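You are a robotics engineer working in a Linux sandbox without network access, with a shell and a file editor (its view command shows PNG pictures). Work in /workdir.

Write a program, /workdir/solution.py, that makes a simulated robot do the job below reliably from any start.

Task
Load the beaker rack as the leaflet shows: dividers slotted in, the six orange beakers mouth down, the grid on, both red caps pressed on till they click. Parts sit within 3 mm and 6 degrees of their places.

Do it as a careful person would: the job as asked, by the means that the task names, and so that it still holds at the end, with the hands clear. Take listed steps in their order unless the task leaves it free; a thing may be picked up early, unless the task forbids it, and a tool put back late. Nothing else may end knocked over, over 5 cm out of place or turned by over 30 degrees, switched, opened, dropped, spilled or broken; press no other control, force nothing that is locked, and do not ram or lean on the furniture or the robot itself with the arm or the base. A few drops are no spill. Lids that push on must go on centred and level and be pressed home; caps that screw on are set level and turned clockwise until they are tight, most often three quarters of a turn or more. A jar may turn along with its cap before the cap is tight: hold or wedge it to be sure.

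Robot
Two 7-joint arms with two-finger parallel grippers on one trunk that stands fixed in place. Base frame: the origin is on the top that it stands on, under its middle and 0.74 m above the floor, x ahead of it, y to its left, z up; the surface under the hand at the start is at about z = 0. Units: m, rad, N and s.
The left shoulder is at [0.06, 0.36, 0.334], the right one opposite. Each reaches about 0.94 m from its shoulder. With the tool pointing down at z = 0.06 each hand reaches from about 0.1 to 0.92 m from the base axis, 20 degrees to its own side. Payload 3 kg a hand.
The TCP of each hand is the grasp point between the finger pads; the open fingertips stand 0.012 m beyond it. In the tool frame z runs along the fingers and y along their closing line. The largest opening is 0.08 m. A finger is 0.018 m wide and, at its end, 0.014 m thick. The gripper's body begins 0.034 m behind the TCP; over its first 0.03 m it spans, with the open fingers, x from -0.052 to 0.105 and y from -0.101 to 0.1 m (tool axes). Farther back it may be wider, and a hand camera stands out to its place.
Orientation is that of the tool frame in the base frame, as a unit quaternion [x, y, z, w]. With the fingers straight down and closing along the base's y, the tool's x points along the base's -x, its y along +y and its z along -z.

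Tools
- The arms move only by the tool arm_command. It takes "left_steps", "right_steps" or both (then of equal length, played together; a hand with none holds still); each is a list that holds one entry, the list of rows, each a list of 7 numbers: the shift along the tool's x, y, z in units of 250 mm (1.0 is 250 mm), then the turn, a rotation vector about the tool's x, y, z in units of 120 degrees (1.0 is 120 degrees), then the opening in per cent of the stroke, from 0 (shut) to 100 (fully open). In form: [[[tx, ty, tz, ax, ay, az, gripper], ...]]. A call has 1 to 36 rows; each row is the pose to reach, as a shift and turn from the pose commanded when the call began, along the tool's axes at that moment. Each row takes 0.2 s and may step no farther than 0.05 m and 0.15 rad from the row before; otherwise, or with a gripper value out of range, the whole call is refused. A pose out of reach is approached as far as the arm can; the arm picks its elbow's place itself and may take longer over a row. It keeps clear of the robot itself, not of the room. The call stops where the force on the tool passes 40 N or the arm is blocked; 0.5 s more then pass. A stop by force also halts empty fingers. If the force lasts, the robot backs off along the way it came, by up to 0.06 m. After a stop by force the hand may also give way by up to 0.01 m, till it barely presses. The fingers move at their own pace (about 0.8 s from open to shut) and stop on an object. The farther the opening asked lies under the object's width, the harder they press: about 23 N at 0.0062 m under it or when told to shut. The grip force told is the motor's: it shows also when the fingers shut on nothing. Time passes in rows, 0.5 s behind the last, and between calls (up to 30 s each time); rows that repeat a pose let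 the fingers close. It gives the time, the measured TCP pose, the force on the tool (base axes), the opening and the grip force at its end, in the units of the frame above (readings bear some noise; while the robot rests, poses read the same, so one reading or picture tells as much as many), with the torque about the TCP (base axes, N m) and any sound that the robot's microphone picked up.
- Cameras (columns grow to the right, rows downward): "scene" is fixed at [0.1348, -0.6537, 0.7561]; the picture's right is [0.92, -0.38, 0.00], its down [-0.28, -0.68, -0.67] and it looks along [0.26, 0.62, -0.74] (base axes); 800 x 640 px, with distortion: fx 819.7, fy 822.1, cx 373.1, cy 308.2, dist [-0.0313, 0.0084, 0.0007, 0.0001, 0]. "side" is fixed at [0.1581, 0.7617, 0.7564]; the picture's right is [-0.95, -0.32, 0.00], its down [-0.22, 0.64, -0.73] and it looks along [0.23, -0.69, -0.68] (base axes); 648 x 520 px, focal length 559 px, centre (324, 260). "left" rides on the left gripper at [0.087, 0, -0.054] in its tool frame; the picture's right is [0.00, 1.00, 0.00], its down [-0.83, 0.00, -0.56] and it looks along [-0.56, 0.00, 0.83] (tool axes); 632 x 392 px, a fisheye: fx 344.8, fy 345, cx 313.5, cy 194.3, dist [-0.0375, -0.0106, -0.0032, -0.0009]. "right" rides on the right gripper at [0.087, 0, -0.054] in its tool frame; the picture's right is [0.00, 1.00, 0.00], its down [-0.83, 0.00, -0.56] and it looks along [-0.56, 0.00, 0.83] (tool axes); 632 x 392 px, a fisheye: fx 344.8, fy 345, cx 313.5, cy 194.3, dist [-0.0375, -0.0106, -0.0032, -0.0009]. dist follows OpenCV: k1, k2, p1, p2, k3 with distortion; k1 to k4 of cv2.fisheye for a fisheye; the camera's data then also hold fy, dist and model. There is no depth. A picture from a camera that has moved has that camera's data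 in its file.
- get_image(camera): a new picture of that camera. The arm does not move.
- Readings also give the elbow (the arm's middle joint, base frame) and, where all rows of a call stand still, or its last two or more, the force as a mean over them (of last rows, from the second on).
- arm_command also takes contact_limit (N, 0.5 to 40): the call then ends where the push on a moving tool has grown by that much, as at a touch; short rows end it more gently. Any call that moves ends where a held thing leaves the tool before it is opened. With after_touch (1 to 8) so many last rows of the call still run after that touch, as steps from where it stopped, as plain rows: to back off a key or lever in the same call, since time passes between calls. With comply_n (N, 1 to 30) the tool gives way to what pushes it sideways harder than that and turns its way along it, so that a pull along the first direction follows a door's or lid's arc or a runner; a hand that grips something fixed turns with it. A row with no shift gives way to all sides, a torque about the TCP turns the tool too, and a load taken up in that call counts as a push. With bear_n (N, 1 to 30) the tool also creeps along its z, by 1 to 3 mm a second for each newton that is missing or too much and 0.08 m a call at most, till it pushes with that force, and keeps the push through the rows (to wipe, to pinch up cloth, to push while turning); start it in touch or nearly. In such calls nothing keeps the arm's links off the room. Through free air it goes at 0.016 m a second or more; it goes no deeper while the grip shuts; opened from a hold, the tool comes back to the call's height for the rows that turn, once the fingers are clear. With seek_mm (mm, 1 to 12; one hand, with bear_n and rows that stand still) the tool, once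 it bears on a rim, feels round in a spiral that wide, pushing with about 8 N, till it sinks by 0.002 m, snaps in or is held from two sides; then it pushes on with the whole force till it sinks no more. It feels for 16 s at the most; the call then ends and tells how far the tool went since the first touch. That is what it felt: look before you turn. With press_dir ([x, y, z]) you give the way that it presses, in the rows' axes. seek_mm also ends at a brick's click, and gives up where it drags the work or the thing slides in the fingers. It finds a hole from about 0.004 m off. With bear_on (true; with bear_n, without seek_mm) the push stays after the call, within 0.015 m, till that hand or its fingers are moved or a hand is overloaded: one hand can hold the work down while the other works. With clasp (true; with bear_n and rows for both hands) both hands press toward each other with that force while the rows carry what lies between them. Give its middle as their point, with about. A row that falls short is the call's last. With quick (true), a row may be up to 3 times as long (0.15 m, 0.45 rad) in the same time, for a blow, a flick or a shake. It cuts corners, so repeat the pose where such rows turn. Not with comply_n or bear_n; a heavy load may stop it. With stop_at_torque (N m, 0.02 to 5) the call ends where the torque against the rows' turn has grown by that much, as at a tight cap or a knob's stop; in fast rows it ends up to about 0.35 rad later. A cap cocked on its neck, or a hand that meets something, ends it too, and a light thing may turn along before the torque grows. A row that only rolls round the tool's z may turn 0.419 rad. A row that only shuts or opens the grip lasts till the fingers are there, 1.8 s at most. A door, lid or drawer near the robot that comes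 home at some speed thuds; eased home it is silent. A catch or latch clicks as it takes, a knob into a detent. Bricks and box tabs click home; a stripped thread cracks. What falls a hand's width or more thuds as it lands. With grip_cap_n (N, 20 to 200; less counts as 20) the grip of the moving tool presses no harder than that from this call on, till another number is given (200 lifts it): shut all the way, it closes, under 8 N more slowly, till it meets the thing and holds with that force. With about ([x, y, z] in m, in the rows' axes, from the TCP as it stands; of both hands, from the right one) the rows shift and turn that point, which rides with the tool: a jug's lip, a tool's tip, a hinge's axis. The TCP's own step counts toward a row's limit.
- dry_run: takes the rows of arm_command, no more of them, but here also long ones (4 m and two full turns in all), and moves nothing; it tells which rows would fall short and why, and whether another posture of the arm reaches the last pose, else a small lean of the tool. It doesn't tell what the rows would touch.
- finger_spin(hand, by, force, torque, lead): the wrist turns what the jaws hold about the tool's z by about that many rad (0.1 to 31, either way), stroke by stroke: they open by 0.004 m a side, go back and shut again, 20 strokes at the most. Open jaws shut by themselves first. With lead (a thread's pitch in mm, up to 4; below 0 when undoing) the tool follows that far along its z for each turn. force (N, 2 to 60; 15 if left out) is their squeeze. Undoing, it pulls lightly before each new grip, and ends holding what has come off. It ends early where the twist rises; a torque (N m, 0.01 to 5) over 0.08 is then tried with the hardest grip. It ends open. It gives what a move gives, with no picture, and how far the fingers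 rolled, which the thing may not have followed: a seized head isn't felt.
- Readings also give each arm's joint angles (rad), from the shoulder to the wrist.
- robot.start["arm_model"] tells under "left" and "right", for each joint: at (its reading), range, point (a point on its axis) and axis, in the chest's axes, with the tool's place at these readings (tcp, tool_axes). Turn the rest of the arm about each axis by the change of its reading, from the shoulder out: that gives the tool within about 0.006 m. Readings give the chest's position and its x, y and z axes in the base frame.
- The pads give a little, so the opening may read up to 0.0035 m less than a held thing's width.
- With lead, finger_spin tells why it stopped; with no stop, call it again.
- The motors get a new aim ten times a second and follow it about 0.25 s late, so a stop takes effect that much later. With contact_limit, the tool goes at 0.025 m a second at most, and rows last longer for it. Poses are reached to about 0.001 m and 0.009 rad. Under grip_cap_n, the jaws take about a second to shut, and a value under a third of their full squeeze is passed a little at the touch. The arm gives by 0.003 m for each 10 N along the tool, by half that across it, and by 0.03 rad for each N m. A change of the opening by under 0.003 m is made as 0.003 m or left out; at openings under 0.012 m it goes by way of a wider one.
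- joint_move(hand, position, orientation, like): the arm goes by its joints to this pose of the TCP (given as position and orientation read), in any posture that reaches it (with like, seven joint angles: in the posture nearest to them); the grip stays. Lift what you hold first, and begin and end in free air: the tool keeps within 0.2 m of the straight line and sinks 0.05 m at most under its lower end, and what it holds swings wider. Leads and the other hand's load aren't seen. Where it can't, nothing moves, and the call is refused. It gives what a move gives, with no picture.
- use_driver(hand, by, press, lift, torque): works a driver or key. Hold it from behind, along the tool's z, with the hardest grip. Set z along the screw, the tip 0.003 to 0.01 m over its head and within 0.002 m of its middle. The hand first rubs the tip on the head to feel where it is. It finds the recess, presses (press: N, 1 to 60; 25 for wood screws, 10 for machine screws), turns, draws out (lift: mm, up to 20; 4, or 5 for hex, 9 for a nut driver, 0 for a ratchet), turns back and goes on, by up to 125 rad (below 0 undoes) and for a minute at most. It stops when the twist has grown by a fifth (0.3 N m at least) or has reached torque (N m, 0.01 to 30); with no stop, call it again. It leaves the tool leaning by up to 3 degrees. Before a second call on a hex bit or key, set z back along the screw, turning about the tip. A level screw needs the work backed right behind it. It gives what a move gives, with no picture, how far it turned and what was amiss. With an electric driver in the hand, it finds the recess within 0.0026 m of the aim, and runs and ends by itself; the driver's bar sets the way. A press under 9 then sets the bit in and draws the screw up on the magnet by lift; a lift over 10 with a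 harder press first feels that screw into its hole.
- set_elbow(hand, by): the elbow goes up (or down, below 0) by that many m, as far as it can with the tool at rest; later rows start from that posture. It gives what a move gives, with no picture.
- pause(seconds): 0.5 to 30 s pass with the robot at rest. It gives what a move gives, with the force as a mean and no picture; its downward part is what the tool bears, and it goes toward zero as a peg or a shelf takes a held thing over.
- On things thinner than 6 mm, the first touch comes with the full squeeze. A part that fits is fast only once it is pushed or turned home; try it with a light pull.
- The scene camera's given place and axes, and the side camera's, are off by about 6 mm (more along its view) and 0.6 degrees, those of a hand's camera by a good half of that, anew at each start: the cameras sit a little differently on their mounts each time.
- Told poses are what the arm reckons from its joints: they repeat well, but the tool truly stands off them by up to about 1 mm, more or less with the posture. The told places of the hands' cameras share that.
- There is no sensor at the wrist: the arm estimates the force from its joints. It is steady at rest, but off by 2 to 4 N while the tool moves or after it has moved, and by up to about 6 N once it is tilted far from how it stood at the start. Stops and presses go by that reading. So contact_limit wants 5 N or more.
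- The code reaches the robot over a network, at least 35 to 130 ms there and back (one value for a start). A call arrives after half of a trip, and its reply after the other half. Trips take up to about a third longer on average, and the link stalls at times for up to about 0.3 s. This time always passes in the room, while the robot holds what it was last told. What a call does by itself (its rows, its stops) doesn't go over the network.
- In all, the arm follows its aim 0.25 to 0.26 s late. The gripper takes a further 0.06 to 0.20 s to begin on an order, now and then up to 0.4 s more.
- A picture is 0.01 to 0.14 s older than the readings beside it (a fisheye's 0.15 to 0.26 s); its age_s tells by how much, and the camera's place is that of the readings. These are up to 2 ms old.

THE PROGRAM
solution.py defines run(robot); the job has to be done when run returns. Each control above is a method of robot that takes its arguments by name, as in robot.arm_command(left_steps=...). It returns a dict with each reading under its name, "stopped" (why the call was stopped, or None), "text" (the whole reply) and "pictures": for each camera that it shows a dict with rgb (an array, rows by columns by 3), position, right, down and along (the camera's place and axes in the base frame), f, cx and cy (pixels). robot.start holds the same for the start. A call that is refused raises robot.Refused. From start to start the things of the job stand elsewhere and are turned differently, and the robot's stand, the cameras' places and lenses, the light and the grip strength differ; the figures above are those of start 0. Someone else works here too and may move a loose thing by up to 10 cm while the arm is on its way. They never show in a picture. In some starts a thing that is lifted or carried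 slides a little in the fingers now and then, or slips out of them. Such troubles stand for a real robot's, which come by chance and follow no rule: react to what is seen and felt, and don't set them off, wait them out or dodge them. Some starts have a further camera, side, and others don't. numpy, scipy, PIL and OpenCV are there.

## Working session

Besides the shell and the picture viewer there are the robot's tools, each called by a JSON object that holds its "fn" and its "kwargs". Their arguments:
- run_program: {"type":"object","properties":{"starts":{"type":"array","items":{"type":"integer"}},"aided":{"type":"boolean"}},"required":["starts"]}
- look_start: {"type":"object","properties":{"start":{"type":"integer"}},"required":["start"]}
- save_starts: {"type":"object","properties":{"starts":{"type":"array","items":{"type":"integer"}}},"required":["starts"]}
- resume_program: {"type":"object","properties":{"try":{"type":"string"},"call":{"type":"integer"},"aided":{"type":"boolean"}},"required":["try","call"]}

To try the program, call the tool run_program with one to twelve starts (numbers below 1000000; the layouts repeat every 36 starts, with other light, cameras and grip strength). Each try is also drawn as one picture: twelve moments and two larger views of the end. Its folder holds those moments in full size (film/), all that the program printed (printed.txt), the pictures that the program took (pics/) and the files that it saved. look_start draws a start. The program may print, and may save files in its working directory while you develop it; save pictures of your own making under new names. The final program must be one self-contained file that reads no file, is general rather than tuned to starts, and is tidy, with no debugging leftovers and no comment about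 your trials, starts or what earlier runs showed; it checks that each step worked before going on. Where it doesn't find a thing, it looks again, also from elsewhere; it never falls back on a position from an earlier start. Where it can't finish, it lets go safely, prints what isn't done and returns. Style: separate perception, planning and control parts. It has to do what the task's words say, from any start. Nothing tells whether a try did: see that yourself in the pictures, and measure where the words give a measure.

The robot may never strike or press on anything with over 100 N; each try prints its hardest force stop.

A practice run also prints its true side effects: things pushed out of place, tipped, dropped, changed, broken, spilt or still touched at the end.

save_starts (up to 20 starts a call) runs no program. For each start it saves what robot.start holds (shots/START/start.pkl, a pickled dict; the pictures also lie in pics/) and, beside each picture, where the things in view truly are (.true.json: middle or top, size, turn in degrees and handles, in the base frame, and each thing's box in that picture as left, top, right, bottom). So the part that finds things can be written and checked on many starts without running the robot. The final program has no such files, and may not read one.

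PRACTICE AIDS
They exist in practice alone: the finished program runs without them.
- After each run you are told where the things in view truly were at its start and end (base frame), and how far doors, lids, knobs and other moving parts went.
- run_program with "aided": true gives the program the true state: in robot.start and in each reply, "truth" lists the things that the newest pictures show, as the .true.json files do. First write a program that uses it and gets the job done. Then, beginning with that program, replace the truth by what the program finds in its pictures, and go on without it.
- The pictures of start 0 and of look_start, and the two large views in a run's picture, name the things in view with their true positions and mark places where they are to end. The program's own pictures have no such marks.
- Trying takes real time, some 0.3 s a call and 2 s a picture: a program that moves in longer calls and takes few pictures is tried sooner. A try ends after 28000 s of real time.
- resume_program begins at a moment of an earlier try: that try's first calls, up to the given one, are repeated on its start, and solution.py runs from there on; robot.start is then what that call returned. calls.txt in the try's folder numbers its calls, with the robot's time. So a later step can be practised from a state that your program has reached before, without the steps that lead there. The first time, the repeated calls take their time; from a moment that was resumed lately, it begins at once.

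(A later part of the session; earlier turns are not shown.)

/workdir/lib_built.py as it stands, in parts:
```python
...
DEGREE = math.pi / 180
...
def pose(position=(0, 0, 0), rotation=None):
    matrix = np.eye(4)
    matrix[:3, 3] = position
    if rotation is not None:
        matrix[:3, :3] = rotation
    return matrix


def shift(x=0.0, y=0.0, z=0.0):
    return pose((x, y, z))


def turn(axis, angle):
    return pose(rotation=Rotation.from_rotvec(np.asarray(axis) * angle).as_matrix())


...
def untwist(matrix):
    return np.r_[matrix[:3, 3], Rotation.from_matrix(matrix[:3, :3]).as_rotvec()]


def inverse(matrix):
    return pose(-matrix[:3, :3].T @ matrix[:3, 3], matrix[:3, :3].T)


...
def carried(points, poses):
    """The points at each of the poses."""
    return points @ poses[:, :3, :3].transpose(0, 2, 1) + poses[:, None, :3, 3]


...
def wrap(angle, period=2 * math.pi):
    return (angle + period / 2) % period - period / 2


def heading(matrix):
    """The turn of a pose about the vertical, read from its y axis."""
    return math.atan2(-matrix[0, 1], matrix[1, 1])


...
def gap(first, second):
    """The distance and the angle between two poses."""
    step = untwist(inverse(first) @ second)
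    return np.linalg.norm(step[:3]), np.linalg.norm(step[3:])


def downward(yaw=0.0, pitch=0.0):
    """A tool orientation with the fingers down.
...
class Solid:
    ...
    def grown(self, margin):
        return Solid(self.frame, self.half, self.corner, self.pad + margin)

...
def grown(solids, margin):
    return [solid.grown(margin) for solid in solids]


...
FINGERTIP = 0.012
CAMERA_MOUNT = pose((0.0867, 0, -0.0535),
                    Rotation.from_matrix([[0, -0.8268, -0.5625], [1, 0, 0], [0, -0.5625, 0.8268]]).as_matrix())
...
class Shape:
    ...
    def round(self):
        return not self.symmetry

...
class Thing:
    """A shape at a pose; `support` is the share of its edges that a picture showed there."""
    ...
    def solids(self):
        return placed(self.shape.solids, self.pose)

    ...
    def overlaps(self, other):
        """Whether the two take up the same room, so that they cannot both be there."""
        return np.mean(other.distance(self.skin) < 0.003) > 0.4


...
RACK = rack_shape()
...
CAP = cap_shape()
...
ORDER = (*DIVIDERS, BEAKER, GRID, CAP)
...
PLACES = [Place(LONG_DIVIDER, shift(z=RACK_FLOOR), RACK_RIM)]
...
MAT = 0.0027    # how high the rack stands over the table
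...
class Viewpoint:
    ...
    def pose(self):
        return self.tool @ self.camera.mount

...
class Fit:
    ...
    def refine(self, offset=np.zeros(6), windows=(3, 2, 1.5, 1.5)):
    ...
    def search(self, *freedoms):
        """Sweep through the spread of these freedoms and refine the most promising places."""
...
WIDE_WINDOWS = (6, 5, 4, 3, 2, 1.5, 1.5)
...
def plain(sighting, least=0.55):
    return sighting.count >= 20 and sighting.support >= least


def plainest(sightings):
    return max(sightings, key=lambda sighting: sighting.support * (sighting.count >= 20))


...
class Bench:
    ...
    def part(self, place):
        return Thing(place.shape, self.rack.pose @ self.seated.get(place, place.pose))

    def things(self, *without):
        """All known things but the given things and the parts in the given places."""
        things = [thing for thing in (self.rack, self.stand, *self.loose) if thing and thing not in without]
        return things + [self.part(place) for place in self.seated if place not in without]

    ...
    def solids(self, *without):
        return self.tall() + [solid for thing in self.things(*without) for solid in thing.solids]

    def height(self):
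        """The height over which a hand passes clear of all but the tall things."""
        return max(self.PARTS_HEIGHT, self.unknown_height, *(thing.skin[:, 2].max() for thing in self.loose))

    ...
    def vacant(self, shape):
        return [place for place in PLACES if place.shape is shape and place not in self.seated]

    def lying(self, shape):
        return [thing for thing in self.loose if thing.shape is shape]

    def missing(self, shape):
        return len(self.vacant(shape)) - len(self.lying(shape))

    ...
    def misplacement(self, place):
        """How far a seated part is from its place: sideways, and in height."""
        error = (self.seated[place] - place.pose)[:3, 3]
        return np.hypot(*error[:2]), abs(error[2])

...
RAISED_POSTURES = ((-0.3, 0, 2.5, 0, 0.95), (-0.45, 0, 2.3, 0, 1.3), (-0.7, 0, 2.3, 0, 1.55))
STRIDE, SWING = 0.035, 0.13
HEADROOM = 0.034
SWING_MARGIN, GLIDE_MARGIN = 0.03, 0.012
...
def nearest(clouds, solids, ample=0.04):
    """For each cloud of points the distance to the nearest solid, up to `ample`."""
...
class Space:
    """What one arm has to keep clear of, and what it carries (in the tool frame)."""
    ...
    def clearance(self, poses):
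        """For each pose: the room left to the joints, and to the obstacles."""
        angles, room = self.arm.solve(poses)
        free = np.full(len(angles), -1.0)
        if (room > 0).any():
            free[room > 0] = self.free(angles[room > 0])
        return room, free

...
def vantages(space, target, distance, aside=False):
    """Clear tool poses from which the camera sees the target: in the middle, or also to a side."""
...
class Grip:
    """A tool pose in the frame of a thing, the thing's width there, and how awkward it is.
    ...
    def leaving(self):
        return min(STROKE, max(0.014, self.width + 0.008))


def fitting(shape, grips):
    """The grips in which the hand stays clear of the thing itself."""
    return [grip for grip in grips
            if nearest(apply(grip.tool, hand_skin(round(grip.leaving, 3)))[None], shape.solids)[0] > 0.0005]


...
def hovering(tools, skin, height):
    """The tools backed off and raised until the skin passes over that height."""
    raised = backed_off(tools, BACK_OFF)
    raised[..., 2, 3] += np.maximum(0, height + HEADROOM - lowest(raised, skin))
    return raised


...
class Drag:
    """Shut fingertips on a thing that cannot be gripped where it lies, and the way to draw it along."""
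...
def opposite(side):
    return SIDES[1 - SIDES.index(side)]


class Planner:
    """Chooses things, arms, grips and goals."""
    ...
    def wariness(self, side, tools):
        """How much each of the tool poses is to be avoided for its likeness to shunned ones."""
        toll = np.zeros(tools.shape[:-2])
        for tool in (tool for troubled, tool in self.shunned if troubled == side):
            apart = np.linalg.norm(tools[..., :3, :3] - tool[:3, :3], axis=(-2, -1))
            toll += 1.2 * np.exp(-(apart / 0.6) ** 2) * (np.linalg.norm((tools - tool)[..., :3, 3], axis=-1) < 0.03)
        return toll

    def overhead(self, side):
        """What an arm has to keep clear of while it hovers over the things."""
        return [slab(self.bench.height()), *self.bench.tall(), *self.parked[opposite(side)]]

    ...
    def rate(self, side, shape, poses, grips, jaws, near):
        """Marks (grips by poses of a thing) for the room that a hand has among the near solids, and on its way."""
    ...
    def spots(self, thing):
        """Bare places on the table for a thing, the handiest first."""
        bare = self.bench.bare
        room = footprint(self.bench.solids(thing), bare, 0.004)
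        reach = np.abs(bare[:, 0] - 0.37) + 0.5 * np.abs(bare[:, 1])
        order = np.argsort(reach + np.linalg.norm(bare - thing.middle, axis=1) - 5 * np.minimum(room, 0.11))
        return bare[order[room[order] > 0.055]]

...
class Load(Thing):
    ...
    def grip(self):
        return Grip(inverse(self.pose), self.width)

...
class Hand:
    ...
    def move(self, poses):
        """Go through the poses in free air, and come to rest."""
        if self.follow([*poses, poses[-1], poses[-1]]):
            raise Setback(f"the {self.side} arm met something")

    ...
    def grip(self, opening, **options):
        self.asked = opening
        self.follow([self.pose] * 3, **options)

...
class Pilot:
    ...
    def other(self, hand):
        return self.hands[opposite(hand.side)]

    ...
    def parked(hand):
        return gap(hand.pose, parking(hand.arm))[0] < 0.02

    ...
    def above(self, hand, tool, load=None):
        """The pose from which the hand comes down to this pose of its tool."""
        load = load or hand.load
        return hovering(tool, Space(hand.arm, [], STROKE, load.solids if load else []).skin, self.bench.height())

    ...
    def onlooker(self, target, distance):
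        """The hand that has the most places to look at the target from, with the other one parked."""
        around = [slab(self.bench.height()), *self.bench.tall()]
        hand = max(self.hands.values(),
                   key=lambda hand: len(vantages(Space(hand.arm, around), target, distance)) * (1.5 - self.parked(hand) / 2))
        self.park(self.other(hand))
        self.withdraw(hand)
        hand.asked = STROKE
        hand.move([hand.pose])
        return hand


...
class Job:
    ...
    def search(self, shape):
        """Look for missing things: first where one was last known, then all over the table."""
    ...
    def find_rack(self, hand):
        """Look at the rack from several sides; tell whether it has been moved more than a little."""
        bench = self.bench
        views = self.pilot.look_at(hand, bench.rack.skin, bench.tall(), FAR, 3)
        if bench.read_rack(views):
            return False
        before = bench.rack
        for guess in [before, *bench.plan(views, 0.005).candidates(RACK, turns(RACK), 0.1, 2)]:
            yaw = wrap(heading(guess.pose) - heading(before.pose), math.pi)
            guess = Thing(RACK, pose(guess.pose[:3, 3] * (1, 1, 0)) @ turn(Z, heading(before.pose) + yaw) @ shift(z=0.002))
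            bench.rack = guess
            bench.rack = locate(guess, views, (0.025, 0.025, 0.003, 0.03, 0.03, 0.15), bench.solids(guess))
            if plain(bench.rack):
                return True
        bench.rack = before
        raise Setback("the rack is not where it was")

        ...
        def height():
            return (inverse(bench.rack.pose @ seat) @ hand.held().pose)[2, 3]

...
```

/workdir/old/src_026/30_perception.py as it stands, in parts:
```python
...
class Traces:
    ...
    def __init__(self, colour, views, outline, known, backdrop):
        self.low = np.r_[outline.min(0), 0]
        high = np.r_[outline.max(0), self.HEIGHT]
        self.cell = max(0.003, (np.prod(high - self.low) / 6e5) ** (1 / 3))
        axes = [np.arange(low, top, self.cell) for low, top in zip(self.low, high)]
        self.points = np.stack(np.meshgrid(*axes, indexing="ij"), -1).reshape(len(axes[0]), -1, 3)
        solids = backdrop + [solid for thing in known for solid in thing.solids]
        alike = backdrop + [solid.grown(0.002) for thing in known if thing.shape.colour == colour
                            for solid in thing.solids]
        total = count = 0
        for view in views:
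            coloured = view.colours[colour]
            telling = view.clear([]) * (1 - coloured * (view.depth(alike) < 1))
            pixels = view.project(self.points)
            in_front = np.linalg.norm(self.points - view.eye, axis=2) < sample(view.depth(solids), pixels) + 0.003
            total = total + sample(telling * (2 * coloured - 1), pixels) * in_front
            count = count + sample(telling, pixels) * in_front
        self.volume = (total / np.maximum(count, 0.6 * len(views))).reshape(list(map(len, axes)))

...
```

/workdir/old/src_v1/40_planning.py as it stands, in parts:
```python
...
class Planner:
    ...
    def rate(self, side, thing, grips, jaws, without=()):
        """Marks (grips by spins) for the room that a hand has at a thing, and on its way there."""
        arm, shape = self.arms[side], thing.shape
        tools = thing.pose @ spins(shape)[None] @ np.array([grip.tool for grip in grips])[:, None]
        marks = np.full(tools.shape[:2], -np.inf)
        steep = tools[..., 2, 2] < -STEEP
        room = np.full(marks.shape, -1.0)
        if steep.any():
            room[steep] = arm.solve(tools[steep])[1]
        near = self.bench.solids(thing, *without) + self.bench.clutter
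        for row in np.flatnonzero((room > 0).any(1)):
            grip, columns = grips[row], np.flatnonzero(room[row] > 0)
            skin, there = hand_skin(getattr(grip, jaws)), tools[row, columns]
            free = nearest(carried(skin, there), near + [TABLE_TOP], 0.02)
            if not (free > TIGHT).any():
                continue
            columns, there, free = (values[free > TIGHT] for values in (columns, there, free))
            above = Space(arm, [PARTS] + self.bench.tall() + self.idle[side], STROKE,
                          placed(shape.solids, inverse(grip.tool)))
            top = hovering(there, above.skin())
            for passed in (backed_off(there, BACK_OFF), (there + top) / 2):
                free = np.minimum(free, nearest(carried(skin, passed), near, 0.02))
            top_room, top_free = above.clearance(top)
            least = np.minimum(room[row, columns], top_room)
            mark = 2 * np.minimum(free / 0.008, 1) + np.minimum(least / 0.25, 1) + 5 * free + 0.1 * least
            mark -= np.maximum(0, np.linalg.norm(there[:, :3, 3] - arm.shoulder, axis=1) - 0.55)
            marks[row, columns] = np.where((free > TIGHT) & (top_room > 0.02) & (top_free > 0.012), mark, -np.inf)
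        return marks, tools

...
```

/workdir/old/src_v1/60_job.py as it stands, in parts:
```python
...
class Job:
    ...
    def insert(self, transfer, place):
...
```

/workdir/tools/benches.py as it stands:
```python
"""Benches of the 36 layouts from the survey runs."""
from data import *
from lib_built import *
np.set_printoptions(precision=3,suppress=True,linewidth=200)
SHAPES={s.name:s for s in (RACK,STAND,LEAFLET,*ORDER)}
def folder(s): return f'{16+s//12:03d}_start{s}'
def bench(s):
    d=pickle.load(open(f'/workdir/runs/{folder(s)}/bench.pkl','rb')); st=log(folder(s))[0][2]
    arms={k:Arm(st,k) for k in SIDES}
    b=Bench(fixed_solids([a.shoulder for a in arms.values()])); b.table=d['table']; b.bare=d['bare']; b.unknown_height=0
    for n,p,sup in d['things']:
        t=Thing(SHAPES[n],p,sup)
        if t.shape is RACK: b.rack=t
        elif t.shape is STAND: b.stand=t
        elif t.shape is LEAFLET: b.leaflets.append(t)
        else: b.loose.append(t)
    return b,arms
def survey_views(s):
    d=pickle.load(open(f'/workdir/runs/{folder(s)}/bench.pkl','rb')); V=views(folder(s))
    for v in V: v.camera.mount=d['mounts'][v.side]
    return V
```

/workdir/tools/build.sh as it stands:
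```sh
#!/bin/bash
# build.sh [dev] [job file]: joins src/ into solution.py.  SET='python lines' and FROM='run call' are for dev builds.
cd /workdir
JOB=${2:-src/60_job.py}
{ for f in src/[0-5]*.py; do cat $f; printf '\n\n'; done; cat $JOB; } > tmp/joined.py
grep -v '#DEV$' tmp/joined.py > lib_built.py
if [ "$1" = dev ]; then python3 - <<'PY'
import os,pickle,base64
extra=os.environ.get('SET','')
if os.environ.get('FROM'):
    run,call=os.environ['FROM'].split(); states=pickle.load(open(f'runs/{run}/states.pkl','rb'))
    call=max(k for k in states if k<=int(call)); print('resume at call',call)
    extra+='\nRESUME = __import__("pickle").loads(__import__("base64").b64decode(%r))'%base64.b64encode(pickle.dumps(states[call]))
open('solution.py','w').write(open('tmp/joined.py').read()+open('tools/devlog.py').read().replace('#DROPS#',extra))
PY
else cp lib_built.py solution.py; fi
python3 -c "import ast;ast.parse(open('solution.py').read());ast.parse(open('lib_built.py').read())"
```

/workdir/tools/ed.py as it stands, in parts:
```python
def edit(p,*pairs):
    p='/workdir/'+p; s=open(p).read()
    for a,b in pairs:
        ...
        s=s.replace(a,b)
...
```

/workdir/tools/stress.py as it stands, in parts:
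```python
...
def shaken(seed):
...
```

```bash
cd /workdir; awk 'length>120 {print FILENAME": "FNR": "$0}' src/*.py | grep -v '#DEV$'
```

```text
src/30_perception.py: 172:         self.sheen = 0.004 * np.linalg.norm(self.rows[:, :3], axis=1)   # how far in from its rim a round thing may glare
src/30_perception.py: 338:         errors += [untwist(inverse(CAMERA_MOUNT) @ mount) / np.repeat([0.005, 0.015], 3), [(thing[2, 3] - MAT) / 0.0002] * 2]
src/30_perception.py: 407:         alike = backdrop + grown([solid for thing in known if thing.shape.colour == colour for solid in thing.solids], 0.002)
src/30_perception.py: 436:         room = ndimage.map_coordinates(self.room, (points - self.low).transpose(2, 0, 1) / self.cell, order=1, mode="nearest")
src/30_perception.py: 457:                 middles, turned = middles[best] + 0.02 * steps[:, :3], Rotation.from_rotvec(0.3 * steps[:, 3:]) * turned[best]
src/30_perception.py: 476:     best = plainest([one.refine(windows=WIDE_WINDOWS) for one in fits] + [one.search(*s) for one in fits for s in sweeps])
src/30_perception.py: 585:             known = any(sighting.overlaps(thing) for thing in self.things() if thing.shape.colour == sighting.shape.colour)
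src/40_planning.py: 79:         fine = np.vstack([np.linspace(a, b, 20, endpoint=False) for a, b in zip(postures, postures[1:])] + postures[-1:])
src/40_planning.py: 187:         for rise, aside in ((0.03, 0), (0.06, 0), (0.03, 0.06), (0.1, 0), (0.06, 0.12), (0.16, 0), (0.12, 0.2), (0.24, 0)):
src/40_planning.py: 324:         return fitting(shape, [Grip(shift(z=z) @ tool @ shift(z=-back), width, 1) for z, back, width in holds for tool in sweep])
src/40_planning.py: 336:         return fitting(shape, [Grip(tool @ shift(z=-back), width, 1) for tool, width in stem + rim for back in (0, 0.005)])
src/40_planning.py: 342:         tool = shift(x, 0, middle) @ turn(X, math.pi / 2) @ downward(flip) @ turn(Y, pitch * DEGREE) @ turn(X, roll * DEGREE)
src/40_planning.py: 484:             mark = 2 * np.minimum(free / 0.008, 1) + np.minimum(least / 0.25, 1) + 5 * np.minimum(free, 0.02) + 0.1 * least
src/40_planning.py: 494:             marks = self.rate(side, thing.shape, thing.pose @ turned, grips, "taking", self.bench.solids(thing, *without))
src/40_planning.py: 523:             near = bench.solids(*without) + [s for other in filled if other is not place for s in bench.part(other).solids]
src/40_planning.py: 580:         poses = np.array([pose(spot) @ turn(Z, yaw * DEGREE) for spot in self.spots(thing)[:36:3] for yaw in range(0, 360, 30)])
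src/40_planning.py: 618:             marks = 100 * np.minimum(free, 0.012) + np.minimum(room, 0.3) - 5 * tools[:, 2, 2] - self.wariness(side, tools)
src/40_planning.py: 619:             options += [Drag(side, thing, tools[k], way, marks[k]) for k in np.flatnonzero((room > 0.03) & (free > 0.003))]
src/40_planning.py: 653:                           for x in (0.32, 0.4) for y in (-0.12, 0, 0.12) for z in (0.11, 0.16) for yaw in range(0, 360, 15)])
src/40_planning.py: 668:             giving, taking = holder.solids(leaving[0], move.take.grip.taking, 0), taker.solids(coming[0], move.partner.width, 0)
src/50_control.py: 273:                    key=lambda hand: len(vantages(Space(hand.arm, around), target, distance)) * (1.5 - self.parked(hand) / 2))
src/60_job.py: 208:             guess = Thing(RACK, pose(guess.pose[:3, 3] * (1, 1, 0)) @ turn(Z, heading(before.pose) + yaw) @ shift(z=0.002))
src/60_job.py: 264:         if seen not in bench.loose or any(new not in known and gap(new.pose, seen.pose)[0] < 0.18 for new in bench.loose):
src/60_job.py: 503:         left = [f"{len(self.bench.vacant(shape))} x {shape.name} not in place" for shape in ORDER if self.bench.vacant(shape)]
```

```bash
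cd /workdir; export PYTHONPATH=$PYTHONPATH:/workdir:/workdir/tools OMP_NUM_THREADS=1 OPENBLAS_NUM_THREADS=1; cp lib_built.py tmp/before_tidy.py; python3 - <<'EOF'
from ed import edit
edit('src/30_perception.py',
("""        self.sheen = 0.004 * np.linalg.norm(self.rows[:, :3], axis=1)   # how far in from its rim a round thing may glare
""","""        self.sheen = 0.004 * np.linalg.norm(self.rows[:, :3], axis=1)   # how far in a round thing's rim may glare
"""),
("""        errors += [untwist(inverse(CAMERA_MOUNT) @ mount) / np.repeat([0.005, 0.015], 3), [(thing[2, 3] - MAT) / 0.0002] * 2]
""","""        errors += [untwist(inverse(CAMERA_MOUNT) @ mount) / np.repeat([0.005, 0.015], 3),
                   [(thing[2, 3] - MAT) / 0.0002] * 2]
"""),
("""        alike = backdrop + grown([solid for thing in known if thing.shape.colour == colour for solid in thing.solids], 0.002)
""","""        alike = backdrop + [solid.grown(0.002) for thing in known if thing.shape.colour == colour
                            for solid in thing.solids]
"""),
("""        room = ndimage.map_coordinates(self.room, (points - self.low).transpose(2, 0, 1) / self.cell, order=1, mode="nearest")
""","""        cells = (points - self.low).transpose(2, 0, 1) / self.cell
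        room = ndimage.map_coordinates(self.room, cells, order=1, mode="nearest")
"""),
("""                middles, turned = middles[best] + 0.02 * steps[:, :3], Rotation.from_rotvec(0.3 * steps[:, 3:]) * turned[best]
""","""                middles = middles[best] + 0.02 * steps[:, :3]
                turned = Rotation.from_rotvec(0.3 * steps[:, 3:]) * turned[best]
"""),
("""    best = plainest([one.refine(windows=WIDE_WINDOWS) for one in fits] + [one.search(*s) for one in fits for s in sweeps])
""","""    best = plainest([one.refine(windows=WIDE_WINDOWS) for one in fits]
                    + [one.search(*sweep) for one in fits for sweep in sweeps])
"""),
("""            known = any(sighting.overlaps(thing) for thing in self.things() if thing.shape.colour == sighting.shape.colour)
            if plain(sighting, least) and self.missing(sighting.shape) > 0 and not known:
""","""            alike = [thing for thing in self.things() if thing.shape.colour == sighting.shape.colour]
            if plain(sighting, least) and self.missing(sighting.shape) > 0 and not any(map(sighting.overlaps, alike)):
"""))
edit('src/40_planning.py',
("""        fine = np.vstack([np.linspace(a, b, 20, endpoint=False) for a, b in zip(postures, postures[1:])] + postures[-1:])
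""","""        fine = np.vstack([np.linspace(*leg, 20, endpoint=False) for leg in zip(postures, postures[1:])] + postures[-1:])
"""),
("""        for rise, aside in ((0.03, 0), (0.06, 0), (0.03, 0.06), (0.1, 0), (0.06, 0.12), (0.16, 0), (0.12, 0.2), (0.24, 0)):
""","""        for rise, aside in DETOURS:
"""),
("STRIDE, SWING = 0.035, 0.13\n","DETOURS = ((0.03, 0), (0.06, 0), (0.03, 0.06), (0.1, 0), (0.06, 0.12), (0.16, 0), (0.12, 0.2), (0.24, 0))\nSTRIDE, SWING = 0.035, 0.13\n"),
("""        return fitting(shape, [Grip(shift(z=z) @ tool @ shift(z=-back), width, 1) for z, back, width in holds for tool in sweep])
""","""        return fitting(shape, [Grip(shift(z=z) @ tool @ shift(z=-back), width, 1)
                               for z, back, width in holds for tool in sweep])
"""),
("""        return fitting(shape, [Grip(tool @ shift(z=-back), width, 1) for tool, width in stem + rim for back in (0, 0.005)])
""","""        return fitting(shape, [Grip(tool @ shift(z=-back), width, 1)
                               for tool, width in stem + rim for back in (0, 0.005)])
"""),
("""        tool = shift(x, 0, middle) @ turn(X, math.pi / 2) @ downward(flip) @ turn(Y, pitch * DEGREE) @ turn(X, roll * DEGREE)
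""","""        tool = shift(x, 0, middle) @ turn(X, math.pi / 2) @ downward(flip, pitch * DEGREE) @ turn(X, roll * DEGREE)
"""),
("""            mark = 2 * np.minimum(free / 0.008, 1) + np.minimum(least / 0.25, 1) + 5 * np.minimum(free, 0.02) + 0.1 * least
""","""            mark = 2 * np.minimum(free / 0.008, 1) + 5 * np.minimum(free, 0.02)
            mark += np.minimum(least / 0.25, 1) + 0.1 * least
"""),
("""            marks = self.rate(side, thing.shape, thing.pose @ turned, grips, "taking", self.bench.solids(thing, *without))
""","""            near = self.bench.solids(thing, *without)
            marks = self.rate(side, thing.shape, thing.pose @ turned, grips, "taking", near)
"""),
("""            near = bench.solids(*without) + [s for other in filled if other is not place for s in bench.part(other).solids]
""","""            near = bench.solids(*without)
            near += [solid for other in filled if other is not place for solid in bench.part(other).solids]
"""),
("""        poses = np.array([pose(spot) @ turn(Z, yaw * DEGREE) for spot in self.spots(thing)[:36:3] for yaw in range(0, 360, 30)])
""","""        poses = np.array([pose(spot) @ turn(Z, yaw * DEGREE)
                          for spot in self.spots(thing)[:36:3] for yaw in range(0, 360, 30)])
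"""),
("""            marks = 100 * np.minimum(free, 0.012) + np.minimum(room, 0.3) - 5 * tools[:, 2, 2] - self.wariness(side, tools)
            options += [Drag(side, thing, tools[k], way, marks[k]) for k in np.flatnonzero((room > 0.03) & (free > 0.003))]
""","""            marks = 100 * np.minimum(free, 0.012) + np.minimum(room, 0.3) - 5 * tools[:, 2, 2]
            marks -= self.wariness(side, tools)
            options += [Drag(side, thing, tools[k], way, marks[k])
                        for k in np.flatnonzero((room > 0.03) & (free > 0.003))]
"""),
("""                          for x in (0.32, 0.4) for y in (-0.12, 0, 0.12) for z in (0.11, 0.16) for yaw in range(0, 360, 15)])
""","""                          for x, y, z in itertools.product((0.32, 0.4), (-0.12, 0, 0.12), (0.11, 0.16))
                          for yaw in range(0, 360, 15)])
"""),
("""            giving, taking = holder.solids(leaving[0], move.take.grip.taking, 0), taker.solids(coming[0], move.partner.width, 0)
""","""            giving = holder.solids(leaving[0], move.take.grip.taking, 0)
            taking = taker.solids(coming[0], move.partner.width, 0)
"""))
edit('src/50_control.py',
("""        hand = max(self.hands.values(),
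                   key=lambda hand: len(vantages(Space(hand.arm, around), target, distance)) * (1.5 - self.parked(hand) / 2))
""","""        choices = {hand: len(vantages(Space(hand.arm, around), target, distance)) for hand in self.hands.values()}
        hand = max(choices, key=lambda hand: choices[hand] * (1 if self.parked(hand) else 1.5))
"""))
edit('src/60_job.py',
("""            yaw = wrap(heading(guess.pose) - heading(before.pose), math.pi)
            guess = Thing(RACK, pose(guess.pose[:3, 3] * (1, 1, 0)) @ turn(Z, heading(before.pose) + yaw) @ shift(z=0.002))
""","""            yaw = heading(before.pose) + wrap(heading(guess.pose) - heading(before.pose), math.pi)
            guess = Thing(RACK, shift(*guess.pose[:2, 3], 0.002) @ turn(Z, yaw))
"""),
("""        if seen not in bench.loose or any(new not in known and gap(new.pose, seen.pose)[0] < 0.18 for new in bench.loose):
""","""        newcomers = [other for other in bench.loose if other not in known and gap(other.pose, seen.pose)[0] < 0.18]
        if newcomers or seen not in bench.loose:
"""),
("""        left = [f"{len(self.bench.vacant(shape))} x {shape.name} not in place" for shape in ORDER if self.bench.vacant(shape)]
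        left += [f"a {place.shape.name} is not in the middle of its place"
                 for place in self.bench.seated if self.bench.misplacement(place)[0] > 0.003]
""","""        bench = self.bench
        left = [f"{len(bench.vacant(shape))} x {shape.name} not in place" for shape in ORDER if bench.vacant(shape)]
        left += [f"a {place.shape.name} is not in the middle of its place"
                 for place in bench.seated if bench.misplacement(place)[0] > 0.003]
"""))
EOF
tools/build.sh; awk 'length>120' solution.py | wc -l; python3 - <<'EOF'
import sys; sys.path.insert(0,'tmp')
import before_tidy as A, lib_built as B, numpy as np
for a,b in zip(A.ORDER,B.ORDER):
    for f in ('usual_grips','other_grips'):
        ga,gb=getattr(A,f)(a),getattr(B,f)(b)
        print(a.name,f,len(ga),len(gb),len(ga)==len(gb) and max(np.abs(x.tool-y.tool).max() for x,y in zip(ga,gb)))
EOF
cat tmp/st2.txt tmp/st3.txt | wc -l
```

```text
0
long divider usual_grips 54 54 0.0
long divider other_grips 650 650 2.220446049250313e-16
short divider usual_grips 75 75 0.0
short divider other_grips 700 700 2.220446049250313e-16
beaker usual_grips 30 30 0.0
beaker other_grips 68 68 0.0
grid usual_grips 27 27 0.0
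grid other_grips 144 144 0.0
cap usual_grips 30 30 0.0
cap other_grips 93 93 0.0
18
```

```bash
cd /workdir; sleep 570; cat tmp/st2.txt tmp/st3.txt | wc -l; grep -h -E "BAD|DRAG|HAND|Error" tmp/st2.txt tmp/st3.txt | grep -v "NONE long divider\[\]" | cut -c1-360
```

```text
55
BAD 130 base 25 rack [0.187 0.003] 73 Rl8 6.1|Ls24 5.1|Rs-8 5.2|Lb44 4.0|Lb8 5.3|Lb-0 5.7|Lb-0 5.6|Rb-0 5.9|Rb-0 5.7|Lg8 6.1|Lc24 4.8|NONE cap[array([0.132, 0.242])][11] 129s
```

```bash
cd /workdir; pgrep -af stress.py; cat tmp/st2.txt tmp/st3.txt | wc -l; grep -h -E "BAD|DRAG|HAND|Error" tmp/st2.txt tmp/st3.txt | grep -v "NONE long divider\[\]" | cut -c1-360; cmp solution.py lib_built.py && echo "solution is the plain build"
```

```text
108
BAD 130 base 25 rack [0.187 0.003] 73 Rl8 6.1|Ls24 5.1|Rs-8 5.2|Lb44 4.0|Lb8 5.3|Lb-0 5.7|Lb-0 5.6|Rb-0 5.9|Rb-0 5.7|Lg8 6.1|Lc24 4.8|NONE cap[array([0.132, 0.242])][11] 129s
BAD 162 base 19 rack [0.247 0.02 ] 146 Rl8 6.1|Rs-8 5.1|Ls24 5.1|Rb40 3.6|Lb-8 5.3|Lb-0 5.7|Lb-0 5.6|Lb-0 5.7|Rb-0 5.6|Lg8 6.2|Lc24 4.7|NONE cap[array([0.131, 0.179])][11] 128s
solution is the plain build
```

```bash
cd /workdir; export PYTHONPATH=$PYTHONPATH:/workdir:/workdir/tools OMP_NUM_THREADS=1 OPENBLAS_NUM_THREADS=1; grep -c "NONE long divider\[\]" tmp/st2.txt tmp/st3.txt; cat > tmp/why.py <<'EOF'
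from stress import *
for seed in (130,162):
    s,b,arms,rng=shaken(seed); P=Planner(arms,b)
    caps=b.lying(CAP); cap=min(caps,key=lambda t:t.pose[0,3])
    b.loose=[cap]; b.seated={p:p.pose for p in PLACES[:11]}
    print(seed,cap.middle,'rack',b.rack.pose[:3,3])
    near=b.solids(cap)
    for side,arm in arms.items():
        for pitch in (-40,-20,0,20,40,55):
            att=np.array([downward(y*DEGREE,pitch*DEGREE) for y in range(0,360,15)])
            tools=pose(cap.middle+0.01*Z)@att@shift(z=-FINGERTIP)
            low=Space(arm,near+P.parked[opposite(side)],0); above=Space(arm,P.overhead(side))
            r,f=low.clearance(tools); r2,f2=above.clearance(hovering(tools,above.skin,b.height()))
            f0=nearest(carried(low.skin,tools),near)
            ok=[(15*k,round(r[k],2),round(f[k]*1e3),round(r2[k],2),round(f2[k]*1e3)) for k in range(24) if r[k]>0 and f0[k]>0]
            print(' ',side,pitch,'handfree',int((f0>0.003).sum()),'reach',int((r>0).sum()),[tuple(map(float,o)) for o in ok][:6])
EOF
python3 tmp/why.py | cut -c1-260
```

```text
tmp/st2.txt:2
tmp/st3.txt:0
130 [0.132 0.242 0.01 ] rack [0.187 0.003 0.002]
  right -40 handfree 2 reach 13 [(135.0, 0.98, -3.0, 0.83, 14.0), (150.0, 0.95, 0.0, 0.92, 9.0), (165.0, 0.9, -7.0, 1.01, 4.0)]
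  right -20 handfree 4 reach 18 [(120.0, 0.69, 6.0, 0.81, -13.0), (135.0, 0.81, 9.0, 0.87, -16.0), (150.0, 0.93, -1.0, 0.93, -21.0), (165.0, 0.96, -11.0, 1.0, -28.0)]
  right 0 handfree 1 reach 20 [(105.0, 0.97, -43.0, 1.0, -67.0), (120.0, 0.97, -43.0, 1.0, -67.0), (135.0, 0.97, -43.0, 1.0, -67.0), (150.0, 0.97, -43.0, 1.0, -67.0)]
  right 20 handfree 0 reach 22 []
  right 40 handfree 6 reach 22 [(0.0, 0.8, -17.0, 0.87, -21.0), (285.0, 0.52, 3.0, 0.66, -24.0), (300.0, 0.88, -7.0, 0.73, -26.0), (315.0, 0.98, -3.0, 0.77, -29.0), (330.0, 0.95, 0.0, 0.85, -29.0), (345.0, 0.9, -7.0, 0.93, -26.0)]
  right 55 handfree 1 reach 16 [(0.0, 0.67, 14.0, 0.78, -17.0)]
  left -40 handfree 2 reach 5 [(135.0, 0.02, -3.0, -0.01, -1000.0), (150.0, 0.01, 1.0, -0.03, -1000.0)]
  left -20 handfree 4 reach 0 []
  left 0 handfree 1 reach 0 []
  left 20 handfree 0 reach 0 []
  left 40 handfree 6 reach 5 [(270.0, 0.0, 6.0, -0.05, -1000.0), (285.0, 0.02, 3.0, -0.03, -1000.0), (300.0, 0.02, -7.0, -0.02, -1000.0), (315.0, 0.02, -3.0, -0.02, -1000.0), (330.0, 0.01, 1.0, -0.04, -1000.0)]
  left 55 handfree 1 reach 13 [(0.0, 0.12, 14.0, 0.01, 23.0)]
162 [0.131 0.179 0.01 ] rack [0.247 0.02  0.003]
  right -40 handfree 0 reach 13 []
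  right -20 handfree 0 reach 17 [(255.0, 0.39, -38.0, 0.4, -58.0)]
  right 0 handfree 6 reach 20 [(75.0, 0.8, 8.0, 0.77, -7.0), (165.0, 0.8, 6.0, 0.77, -41.0), (255.0, 0.44, 8.0, 0.44, -7.0), (270.0, 0.18, 8.0, 0.18, -7.0), (345.0, 0.18, 6.0, 0.18, -41.0)]
  right 20 handfree 4 reach 23 [(75.0, 0.96, -38.0, 0.98, -58.0), (90.0, 0.96, -45.0, 0.97, -68.0), (105.0, 0.98, -45.0, 1.0, -68.0), (120.0, 0.99, -38.0, 1.02, -58.0), (135.0, 1.0, -25.0, 0.97, -42.0), (150.0, 0.94, -8.0, 0.91, -38.0)]
  right 40 handfree 0 reach 22 []
  right 55 handfree 0 reach 22 []
  left -40 handfree 0 reach 13 []
  left -20 handfree 0 reach 0 []
  left 0 handfree 6 reach 0 []
  left 20 handfree 4 reach 0 []
  left 40 handfree 0 reach 13 []
  left 55 handfree 0 reach 16 []
```

```bash
cd /workdir; tools/build.sh dev
```

```text
(no output)
```

{"fn": "run_program", "kwargs": {"starts": [144,147,150,151,155,156,158,159,160,161,163,164], "aided": false}}

```text
start 144: the program ran to its end; ended at 1061 s after 523 calls; force stops 0; side effects: none; picture: runs/035_start144/film.png
truly, at the start (base frame, m): 
truly, at the end (base frame, m): small blue beaker rack middle [0.222, 0.068, 0.057], turned 137.0 degrees; long divider middle [0.222, 0.068, 0.036], turned -43.0 degrees; short divider middle [0.247, 0.044, 0.037], turned 47.0 degrees; short divider middle [0.198, 0.091, 0.035], turned -133.0 degrees; orange beaker middle [0.149, 0.09, 0.046], turned -113.0 degrees; orange beaker middle [0.244, 0.093, 0.049], turned -149.0 degrees; orange beaker middle [0.295, 0.046, 0.05], turned -174.0 degrees; orange beaker middle [0.199, 0.044, 0.047], turned 37.0 degrees; orange beaker middle [0.195, 0.138, 0.047], turned -47.0 degrees; orange beaker middle [0.249, -0.004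, 0.049], turned -178.0 degrees; hold-down grid middle [0.22, 0.068, 0.105], turned -43.0 degrees; red locking cap middle [0.303, -0.01, 0.109], turned -13.0 degrees; red locking cap middle [0.138, 0.145, 0.105], turned -96.0 degrees; spacer sleeve middle [0.315, 0.595, 0.015], turned 0.0 degrees; black thumb nut middle [0.373, 0.595, 0.009], turned 0.0 degrees; knurled brass nozzle middle [0.431, 0.595, 0.02], turned 0.0 degrees
The rack is loaded.

start 147: the program ran to its end; ended at 1174 s after 559 calls; force stops 0; side effects: none; picture: runs/035_start147/film.png
truly, at the start (base frame, m): 
truly, at the end (base frame, m): small blue beaker rack middle [0.171, 0.031, 0.057], turned 107.0 degrees; long divider middle [0.171, 0.031, 0.036], turned -73.0 degrees; short divider middle [0.161, 0.063, 0.036], turned 17.0 degrees; short divider middle [0.181, -0.001, 0.036], turned 17.0 degrees; orange beaker middle [0.139, 0.02, 0.047], turned -30.0 degrees; orange beaker middle [0.118, 0.086, 0.046], turned -117.0 degrees; orange beaker middle [0.223, -0.025, 0.049], turned -16.0 degrees; orange beaker middle [0.184, 0.107, 0.048], turned 173.0 degrees; orange beaker middle [0.203, 0.041, 0.049], turned 77.0 degrees; orange beaker middle [0.157, -0.044, 0.048], turned 61.0 degrees; hold-down grid middle [0.169, 0.031, 0.105], turned -73.0 degrees; red locking cap middle [0.202, -0.077, 0.108], turned 47.0 degrees; red locking cap middle [0.136, 0.139, 0.106], turned -113.0 degrees; knurled brass nozzle middle [0.381, 0.595, 0.02], turned 0.0 degrees; black thumb nut middle [0.323, 0.595, 0.009], turned 0.0 degrees; knurled brass nozzle middle [0.429, 0.595, 0.02], turned 0.0 degrees
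The rack is loaded.

start 150: the program ran to its end; ended at 1070 s after 535 calls; force stops 0; side effects: none; picture: runs/035_start150/film.png
truly, at the start (base frame, m): small blue beaker rack middle [0.255, -0.011, 0.057], turned -160.0 degrees; long divider middle [0.335, 0.228, 0.036], turned 0.0 degrees; short divider middle [0.335, 0.28, 0.036], turned 0.0 degrees; short divider middle [0.335, 0.332, 0.036], turned 0.0 degrees; orange beaker middle [0.247, -0.168, 0.04], turned 3.0 degrees; orange beaker middle [0.133, -0.215, 0.04], turned 2.0 degrees; orange beaker middle [0.348, -0.169, 0.04], turned -2.0 degrees; orange beaker middle [0.299, -0.29, 0.04], turned -28.0 degrees; orange beaker middle [0.458, -0.164, 0.04], turned -30.0 degrees; orange beaker middle [0.473, -0.287, 0.04], turned 11.0 degrees; hold-down grid middle [0.48, 0.035, 0.014], turned -93.0 degrees; red locking cap middle [0.386, 0.446, 0.01], turned -124.0 degrees; red locking cap middle [0.181, 0.185, 0.01], turned 24.0 degrees; beaker rack leaflet middle [0.648, -0.013, 0.133], turned -90.0 degrees; knurled brass nozzle middle [0.479, 0.595, 0.02], turned 0.0 degrees; steel rinse arm middle [0.36, 0.515, 0.007], turned 0.0 degrees
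truly, at the end (base frame, m): small blue beaker rack middle [0.253, -0.011, 0.057], turned -160.0 degrees; long divider middle [0.253, -0.011, 0.036], turned -161.0 degrees; short divider middle [0.285, 0.0, 0.036], turned -70.0 degrees; short divider middle [0.221, -0.022, 0.036], turned -70.0 degrees; orange beaker middle [0.201, -0.065, 0.048], turned 62.0 degrees; orange beaker middle [0.242, 0.02, 0.048], turned -79.0 degrees; orange beaker middle [0.179, -0.002, 0.048], turned 42.0 degrees; orange beaker middle [0.265, -0.043, 0.048], turned -79.0 degrees; orange beaker middle [0.306, 0.043, 0.048], turned -51.0 degrees; orange beaker middle [0.329, -0.02, 0.048], turned 31.0 degrees; hold-down grid middle [0.254, -0.011, 0.105], turned 20.0 degrees; red locking cap middle [0.36, 0.026, 0.107], turned 52.0 degrees; red locking cap middle [0.147, -0.049, 0.107], turned 49.0 degrees; spacer sleeve middle [0.315, 0.595, 0.015], turned 0.0 degrees; black thumb nut middle [0.373, 0.595, 0.009], turned 0.0 degrees; knurled brass nozzle middle [0.431, 0.595, 0.02], turned 0.0 degrees
The rack is loaded.

start 151: the program ran to its end; ended at 994 s after 483 calls; force stops 0; side effects: none; picture: runs/035_start151/film.png
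truly, at the start (base frame, m): 
truly, at the end (base frame, m): small blue beaker rack middle [0.236, -0.038, 0.057], turned 20.0 degrees; long divider middle [0.236, -0.038, 0.036], turned -160.0 degrees; short divider middle [0.268, -0.027, 0.036], turned -70.0 degrees; short divider middle [0.204, -0.049, 0.036], turned -69.0 degrees; orange beaker middle [0.225, -0.006, 0.048], turned -33.0 degrees; orange beaker middle [0.162, -0.029, 0.048], turned 39.0 degrees; orange beaker middle [0.185, -0.094, 0.048], turned -3.0 degrees; orange beaker middle [0.249, -0.07, 0.048], turned -108.0 degrees; orange beaker middle [0.289, 0.018, 0.048], turned -175.0 degrees; orange beaker middle [0.313, -0.046, 0.048], turned -84.0 degrees; hold-down grid middle [0.237, -0.038, 0.105], turned -160.0 degrees; red locking cap middle [0.13, -0.077, 0.107], turned -75.0 degrees; red locking cap middle [0.342, 0.001, 0.107], turned 58.0 degrees; spacer sleeve middle [0.315, 0.545, 0.015], turned 0.0 degrees; black thumb nut middle [0.373, 0.545, 0.009], turned 0.0 degrees; knurled brass nozzle middle [0.431, 0.545, 0.02], turned 0.0 degrees
The rack is loaded.

start 155: the program ran to its end; ended at 1364 s after 643 calls; force stops 0; side effects: none; picture: runs/035_start155/film.png
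truly, at the start (base frame, m): 
truly, at the end (base frame, m): small blue beaker rack middle [0.278, -0.123, 0.057], turned 13.0 degrees; long divider middle [0.278, -0.123, 0.036], turned -167.0 degrees; short divider middle [0.245, -0.13, 0.036], turned 103.0 degrees; short divider middle [0.31, -0.116, 0.036], turned 103.0 degrees; orange beaker middle [0.351, -0.14, 0.048], turned -163.0 degrees; orange beaker middle [0.285, -0.156, 0.048], turned 91.0 degrees; orange beaker middle [0.336, -0.075, 0.048], turned 69.0 degrees; orange beaker middle [0.219, -0.171, 0.048], turned 43.0 degrees; orange beaker middle [0.27, -0.09, 0.048], turned -145.0 degrees; orange beaker middle [0.204, -0.105, 0.048], turned 76.0 degrees; hold-down grid middle [0.278, -0.123, 0.105], turned -167.0 degrees; red locking cap middle [0.168, -0.148, 0.107], turned -178.0 degrees; red locking cap middle [0.388, -0.098, 0.107], turned -104.0 degrees; grey wash arm middle [0.255, 0.72, 0.011], turned -90.0 degrees; spacer sleeve middle [0.315, 0.495, 0.015], turned 0.0 degrees; black thumb nut middle [0.373, 0.495, 0.009], turned 0.0 degrees
The rack is loaded.

start 156: the program ran to its end; ended at 1031 s after 491 calls; force stops 0; side effects: none; picture: runs/035_start156/film.png
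truly, at the start (base frame, m): 
truly, at the end (base frame, m): 
The rack is loaded.

start 158: the program ran to its end; ended at 1730 s after 827 calls; force stops 0; side effects: none; picture: runs/035_start158/film.png
truly, at the start (base frame, m): 
truly, at the end (base frame, m): small blue beaker rack middle [0.236, -0.023, 0.057], turned 13.0 degrees; long divider middle [0.236, -0.023, 0.036], turned -167.0 degrees; short divider middle [0.269, -0.016, 0.036], turned -77.0 degrees; short divider middle [0.203, -0.031, 0.036], turned -77.0 degrees; orange beaker middle [0.162, -0.006, 0.048], turned 12.0 degrees; orange beaker middle [0.228, 0.01, 0.048], turned 0.0 degrees; orange beaker middle [0.244, -0.056, 0.048], turned -29.0 degrees; orange beaker middle [0.178, -0.071, 0.048], turned -167.0 degrees; orange beaker middle [0.295, 0.025, 0.048], turned -47.0 degrees; orange beaker middle [0.31, -0.041, 0.048], turned 53.0 degrees; hold-down grid middle [0.237, -0.023, 0.105], turned -167.0 degrees; red locking cap middle [0.126, -0.049, 0.107], turned -75.0 degrees; red locking cap middle [0.346, 0.003, 0.107], turned -47.0 degrees; steel rinse arm middle [0.36, 0.465, 0.007], turned 0.0 degrees
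The rack is loaded.

start 159: the program ran to its end; ended at 1161 s after 573 calls; force stops 0; side effects: none; picture: runs/035_start159/film.png
truly, at the start (base frame, m): small blue beaker rack middle [0.272, 0.008, 0.057], turned 124.0 degrees; long divider middle [0.335, 0.228, 0.036], turned 0.0 degrees; short divider middle [0.335, 0.28, 0.036], turned 0.0 degrees; short divider middle [0.335, 0.332, 0.036], turned 0.0 degrees; orange beaker middle [0.209, -0.186, 0.04], turned -14.0 degrees; orange beaker middle [0.2, -0.293, 0.04], turned -29.0 degrees; orange beaker middle [0.32, -0.181, 0.04], turned -7.0 degrees; orange beaker middle [0.314, -0.312, 0.04], turned -12.0 degrees; orange beaker middle [0.416, -0.181, 0.04], turned 10.0 degrees; orange beaker middle [0.402, -0.268, 0.04], turned 32.0 degrees; hold-down grid middle [0.474, 0.053, 0.014], turned -91.0 degrees; red locking cap middle [0.608, 0.294, 0.01], turned 132.0 degrees; red locking cap middle [0.49, 0.25, 0.01], turned -56.0 degrees; beaker rack leaflet middle [0.636, -0.014, 0.133], turned -89.0 degrees; knurled brass nozzle middle [0.479, 0.595, 0.02], turned 0.0 degrees; steel rinse arm middle [0.36, 0.515, 0.007], turned 0.0 degrees
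truly, at the end (base frame, m): small blue beaker rack middle [0.274, 0.009, 0.057], turned 124.0 degrees; long divider middle [0.274, 0.009, 0.036], turned -56.0 degrees; short divider middle [0.293, -0.019, 0.036], turned 34.0 degrees; short divider middle [0.255, 0.037, 0.036], turned -146.0 degrees; orange beaker middle [0.283, -0.066, 0.048], turned -161.0 degrees; orange beaker middle [0.302, 0.028, 0.048], turned 115.0 degrees; orange beaker middle [0.34, -0.03, 0.048], turned -73.0 degrees; orange beaker middle [0.246, -0.011, 0.048], turned -14.0 degrees; orange beaker middle [0.208, 0.045, 0.048], turned -152.0 degrees; orange beaker middle [0.264, 0.083, 0.048], turned -34.0 degrees; hold-down grid middle [0.273, 0.009, 0.105], turned -56.0 degrees; red locking cap middle [0.211, 0.102, 0.107], turned 23.0 degrees; red locking cap middle [0.337, -0.085, 0.107], turned -170.0 degrees; spacer sleeve middle [0.315, 0.595, 0.015], turned 0.0 degrees; black thumb nut middle [0.373, 0.595, 0.009], turned 0.0 degrees; knurled brass nozzle middle [0.431, 0.595, 0.02], turned 0.0 degrees
The rack is loaded.

start 160: the program ran to its end; ended at 1281 s after 614 calls; force stops 0; side effects: none; picture: runs/035_start160/film.png
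truly, at the start (base frame, m): 
truly, at the end (base frame, m): small blue beaker rack middle [0.216, -0.183, 0.057], turned -171.0 degrees; long divider middle [0.216, -0.182, 0.036], turned 9.0 degrees; short divider middle [0.182, -0.187, 0.035], turned 99.0 degrees; short divider middle [0.25, -0.177, 0.037], turned 99.0 degrees; orange beaker middle [0.288, -0.206, 0.05], turned -64.0 degrees; orange beaker middle [0.153, -0.227, 0.046], turned 13.0 degrees; orange beaker middle [0.143, -0.159, 0.046], turned -105.0 degrees; orange beaker middle [0.221, -0.214, 0.048], turned 43.0 degrees; orange beaker middle [0.277, -0.139, 0.049], turned 36.0 degrees; orange beaker middle [0.21, -0.149, 0.048], turned 40.0 degrees; hold-down grid middle [0.214, -0.183, 0.105], turned -171.0 degrees; red locking cap middle [0.326, -0.166, 0.109], turned -116.0 degrees; red locking cap middle [0.103, -0.199, 0.104], turned 90.0 degrees; grey wash arm middle [0.255, 0.67, 0.011], turned -90.0 degrees; spacer sleeve middle [0.315, 0.445, 0.015], turned 0.0 degrees; black thumb nut middle [0.373, 0.445, 0.009], turned 0.0 degrees
The rack is loaded.

start 161: the program ran to its end; ended at 1100 s after 525 calls; force stops 0; side effects: none; picture: runs/035_start161/film.png
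truly, at the start (base frame, m): 
truly, at the end (base frame, m): small blue beaker rack middle [0.249, 0.013, 0.057], turned -172.0 degrees; long divider middle [0.249, 0.012, 0.036], turned -172.0 degrees; short divider middle [0.283, 0.017, 0.036], turned -82.0 degrees; short divider middle [0.216, 0.008, 0.036], turned -82.0 degrees; orange beaker middle [0.187, -0.031, 0.048], turned 113.0 degrees; orange beaker middle [0.177, 0.036, 0.048], turned 105.0 degrees; orange beaker middle [0.254, -0.021, 0.048], turned -99.0 degrees; orange beaker middle [0.244, 0.046, 0.048], turned -35.0 degrees; orange beaker middle [0.322, -0.012, 0.048], turned -18.0 degrees; orange beaker middle [0.312, 0.056, 0.048], turned 51.0 degrees; hold-down grid middle [0.25, 0.013, 0.105], turned 8.0 degrees; red locking cap middle [0.361, 0.029, 0.107], turned -137.0 degrees; red locking cap middle [0.137, -0.004, 0.107], turned -13.0 degrees; spacer sleeve middle [0.315, 0.595, 0.015], turned 0.0 degrees; black thumb nut middle [0.373, 0.595, 0.009], turned 0.0 degrees; knurled brass nozzle middle [0.431, 0.595, 0.02], turned 0.0 degrees
The rack is loaded.

start 163: the program ran to its end; ended at 1243 s after 590 calls; force stops 0; side effects: none; picture: runs/035_start163/film.png
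truly, at the start (base frame, m): 
truly, at the end (base frame, m): small blue beaker rack middle [0.262, 0.011, 0.057], turned -146.0 degrees; long divider middle [0.263, 0.011, 0.036], turned -146.0 degrees; short divider middle [0.234, -0.009, 0.036], turned -56.0 degrees; short divider middle [0.291, 0.03, 0.036], turned -56.0 degrees; orange beaker middle [0.186, 0.0, 0.048], turned -23.0 degrees; orange beaker middle [0.243, 0.039, 0.048], turned -24.0 degrees; orange beaker middle [0.281, -0.017, 0.048], turned -98.0 degrees; orange beaker middle [0.299, 0.077, 0.048], turned 93.0 degrees; orange beaker middle [0.224, -0.056, 0.048], turned -172.0 degrees; orange beaker middle [0.338, 0.021, 0.048], turned 99.0 degrees; hold-down grid middle [0.263, 0.011, 0.105], turned -146.0 degrees; red locking cap middle [0.169, -0.053, 0.107], turned -121.0 degrees; red locking cap middle [0.356, 0.075, 0.107], turned -54.0 degrees; spacer sleeve middle [0.315, 0.595, 0.015], turned 0.0 degrees; black thumb nut middle [0.373, 0.595, 0.009], turned 0.0 degrees; knurled brass nozzle middle [0.431, 0.595, 0.02], turned 0.0 degrees
The rack is loaded.

start 164: the program ran to its end; ended at 1554 s after 702 calls; force stops 0; side effects: none; picture: runs/035_start164/film.png
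truly, at the start (base frame, m): 
truly, at the end (base frame, m): small blue beaker rack middle [0.277, -0.036, 0.057], turned -126.0 degrees; long divider middle [0.277, -0.037, 0.036], turned -126.0 degrees; short divider middle [0.297, -0.009, 0.036], turned 143.0 degrees; short divider middle [0.257, -0.064, 0.036], turned -37.0 degrees; orange beaker middle [0.209, -0.07, 0.048], turned 14.0 degrees; orange beaker middle [0.25, -0.017, 0.048], turned 40.0 degrees; orange beaker middle [0.305, -0.057, 0.048], turned -162.0 degrees; orange beaker middle [0.265, -0.112, 0.048], turned 10.0 degrees; orange beaker middle [0.343, -0.002, 0.048], turned 168.0 degrees; orange beaker middle [0.291, 0.038, 0.048], turned -96.0 degrees; hold-down grid middle [0.276, -0.037, 0.105], turned 53.0 degrees; red locking cap middle [0.344, 0.054, 0.107], turned -7.0 degrees; red locking cap middle [0.21, -0.127, 0.107], turned 146.0 degrees; spacer sleeve middle [0.315, 0.545, 0.015], turned 0.0 degrees; steel rinse arm middle [0.36, 0.465, 0.007], turned 0.0 degrees
The rack is loaded.
```

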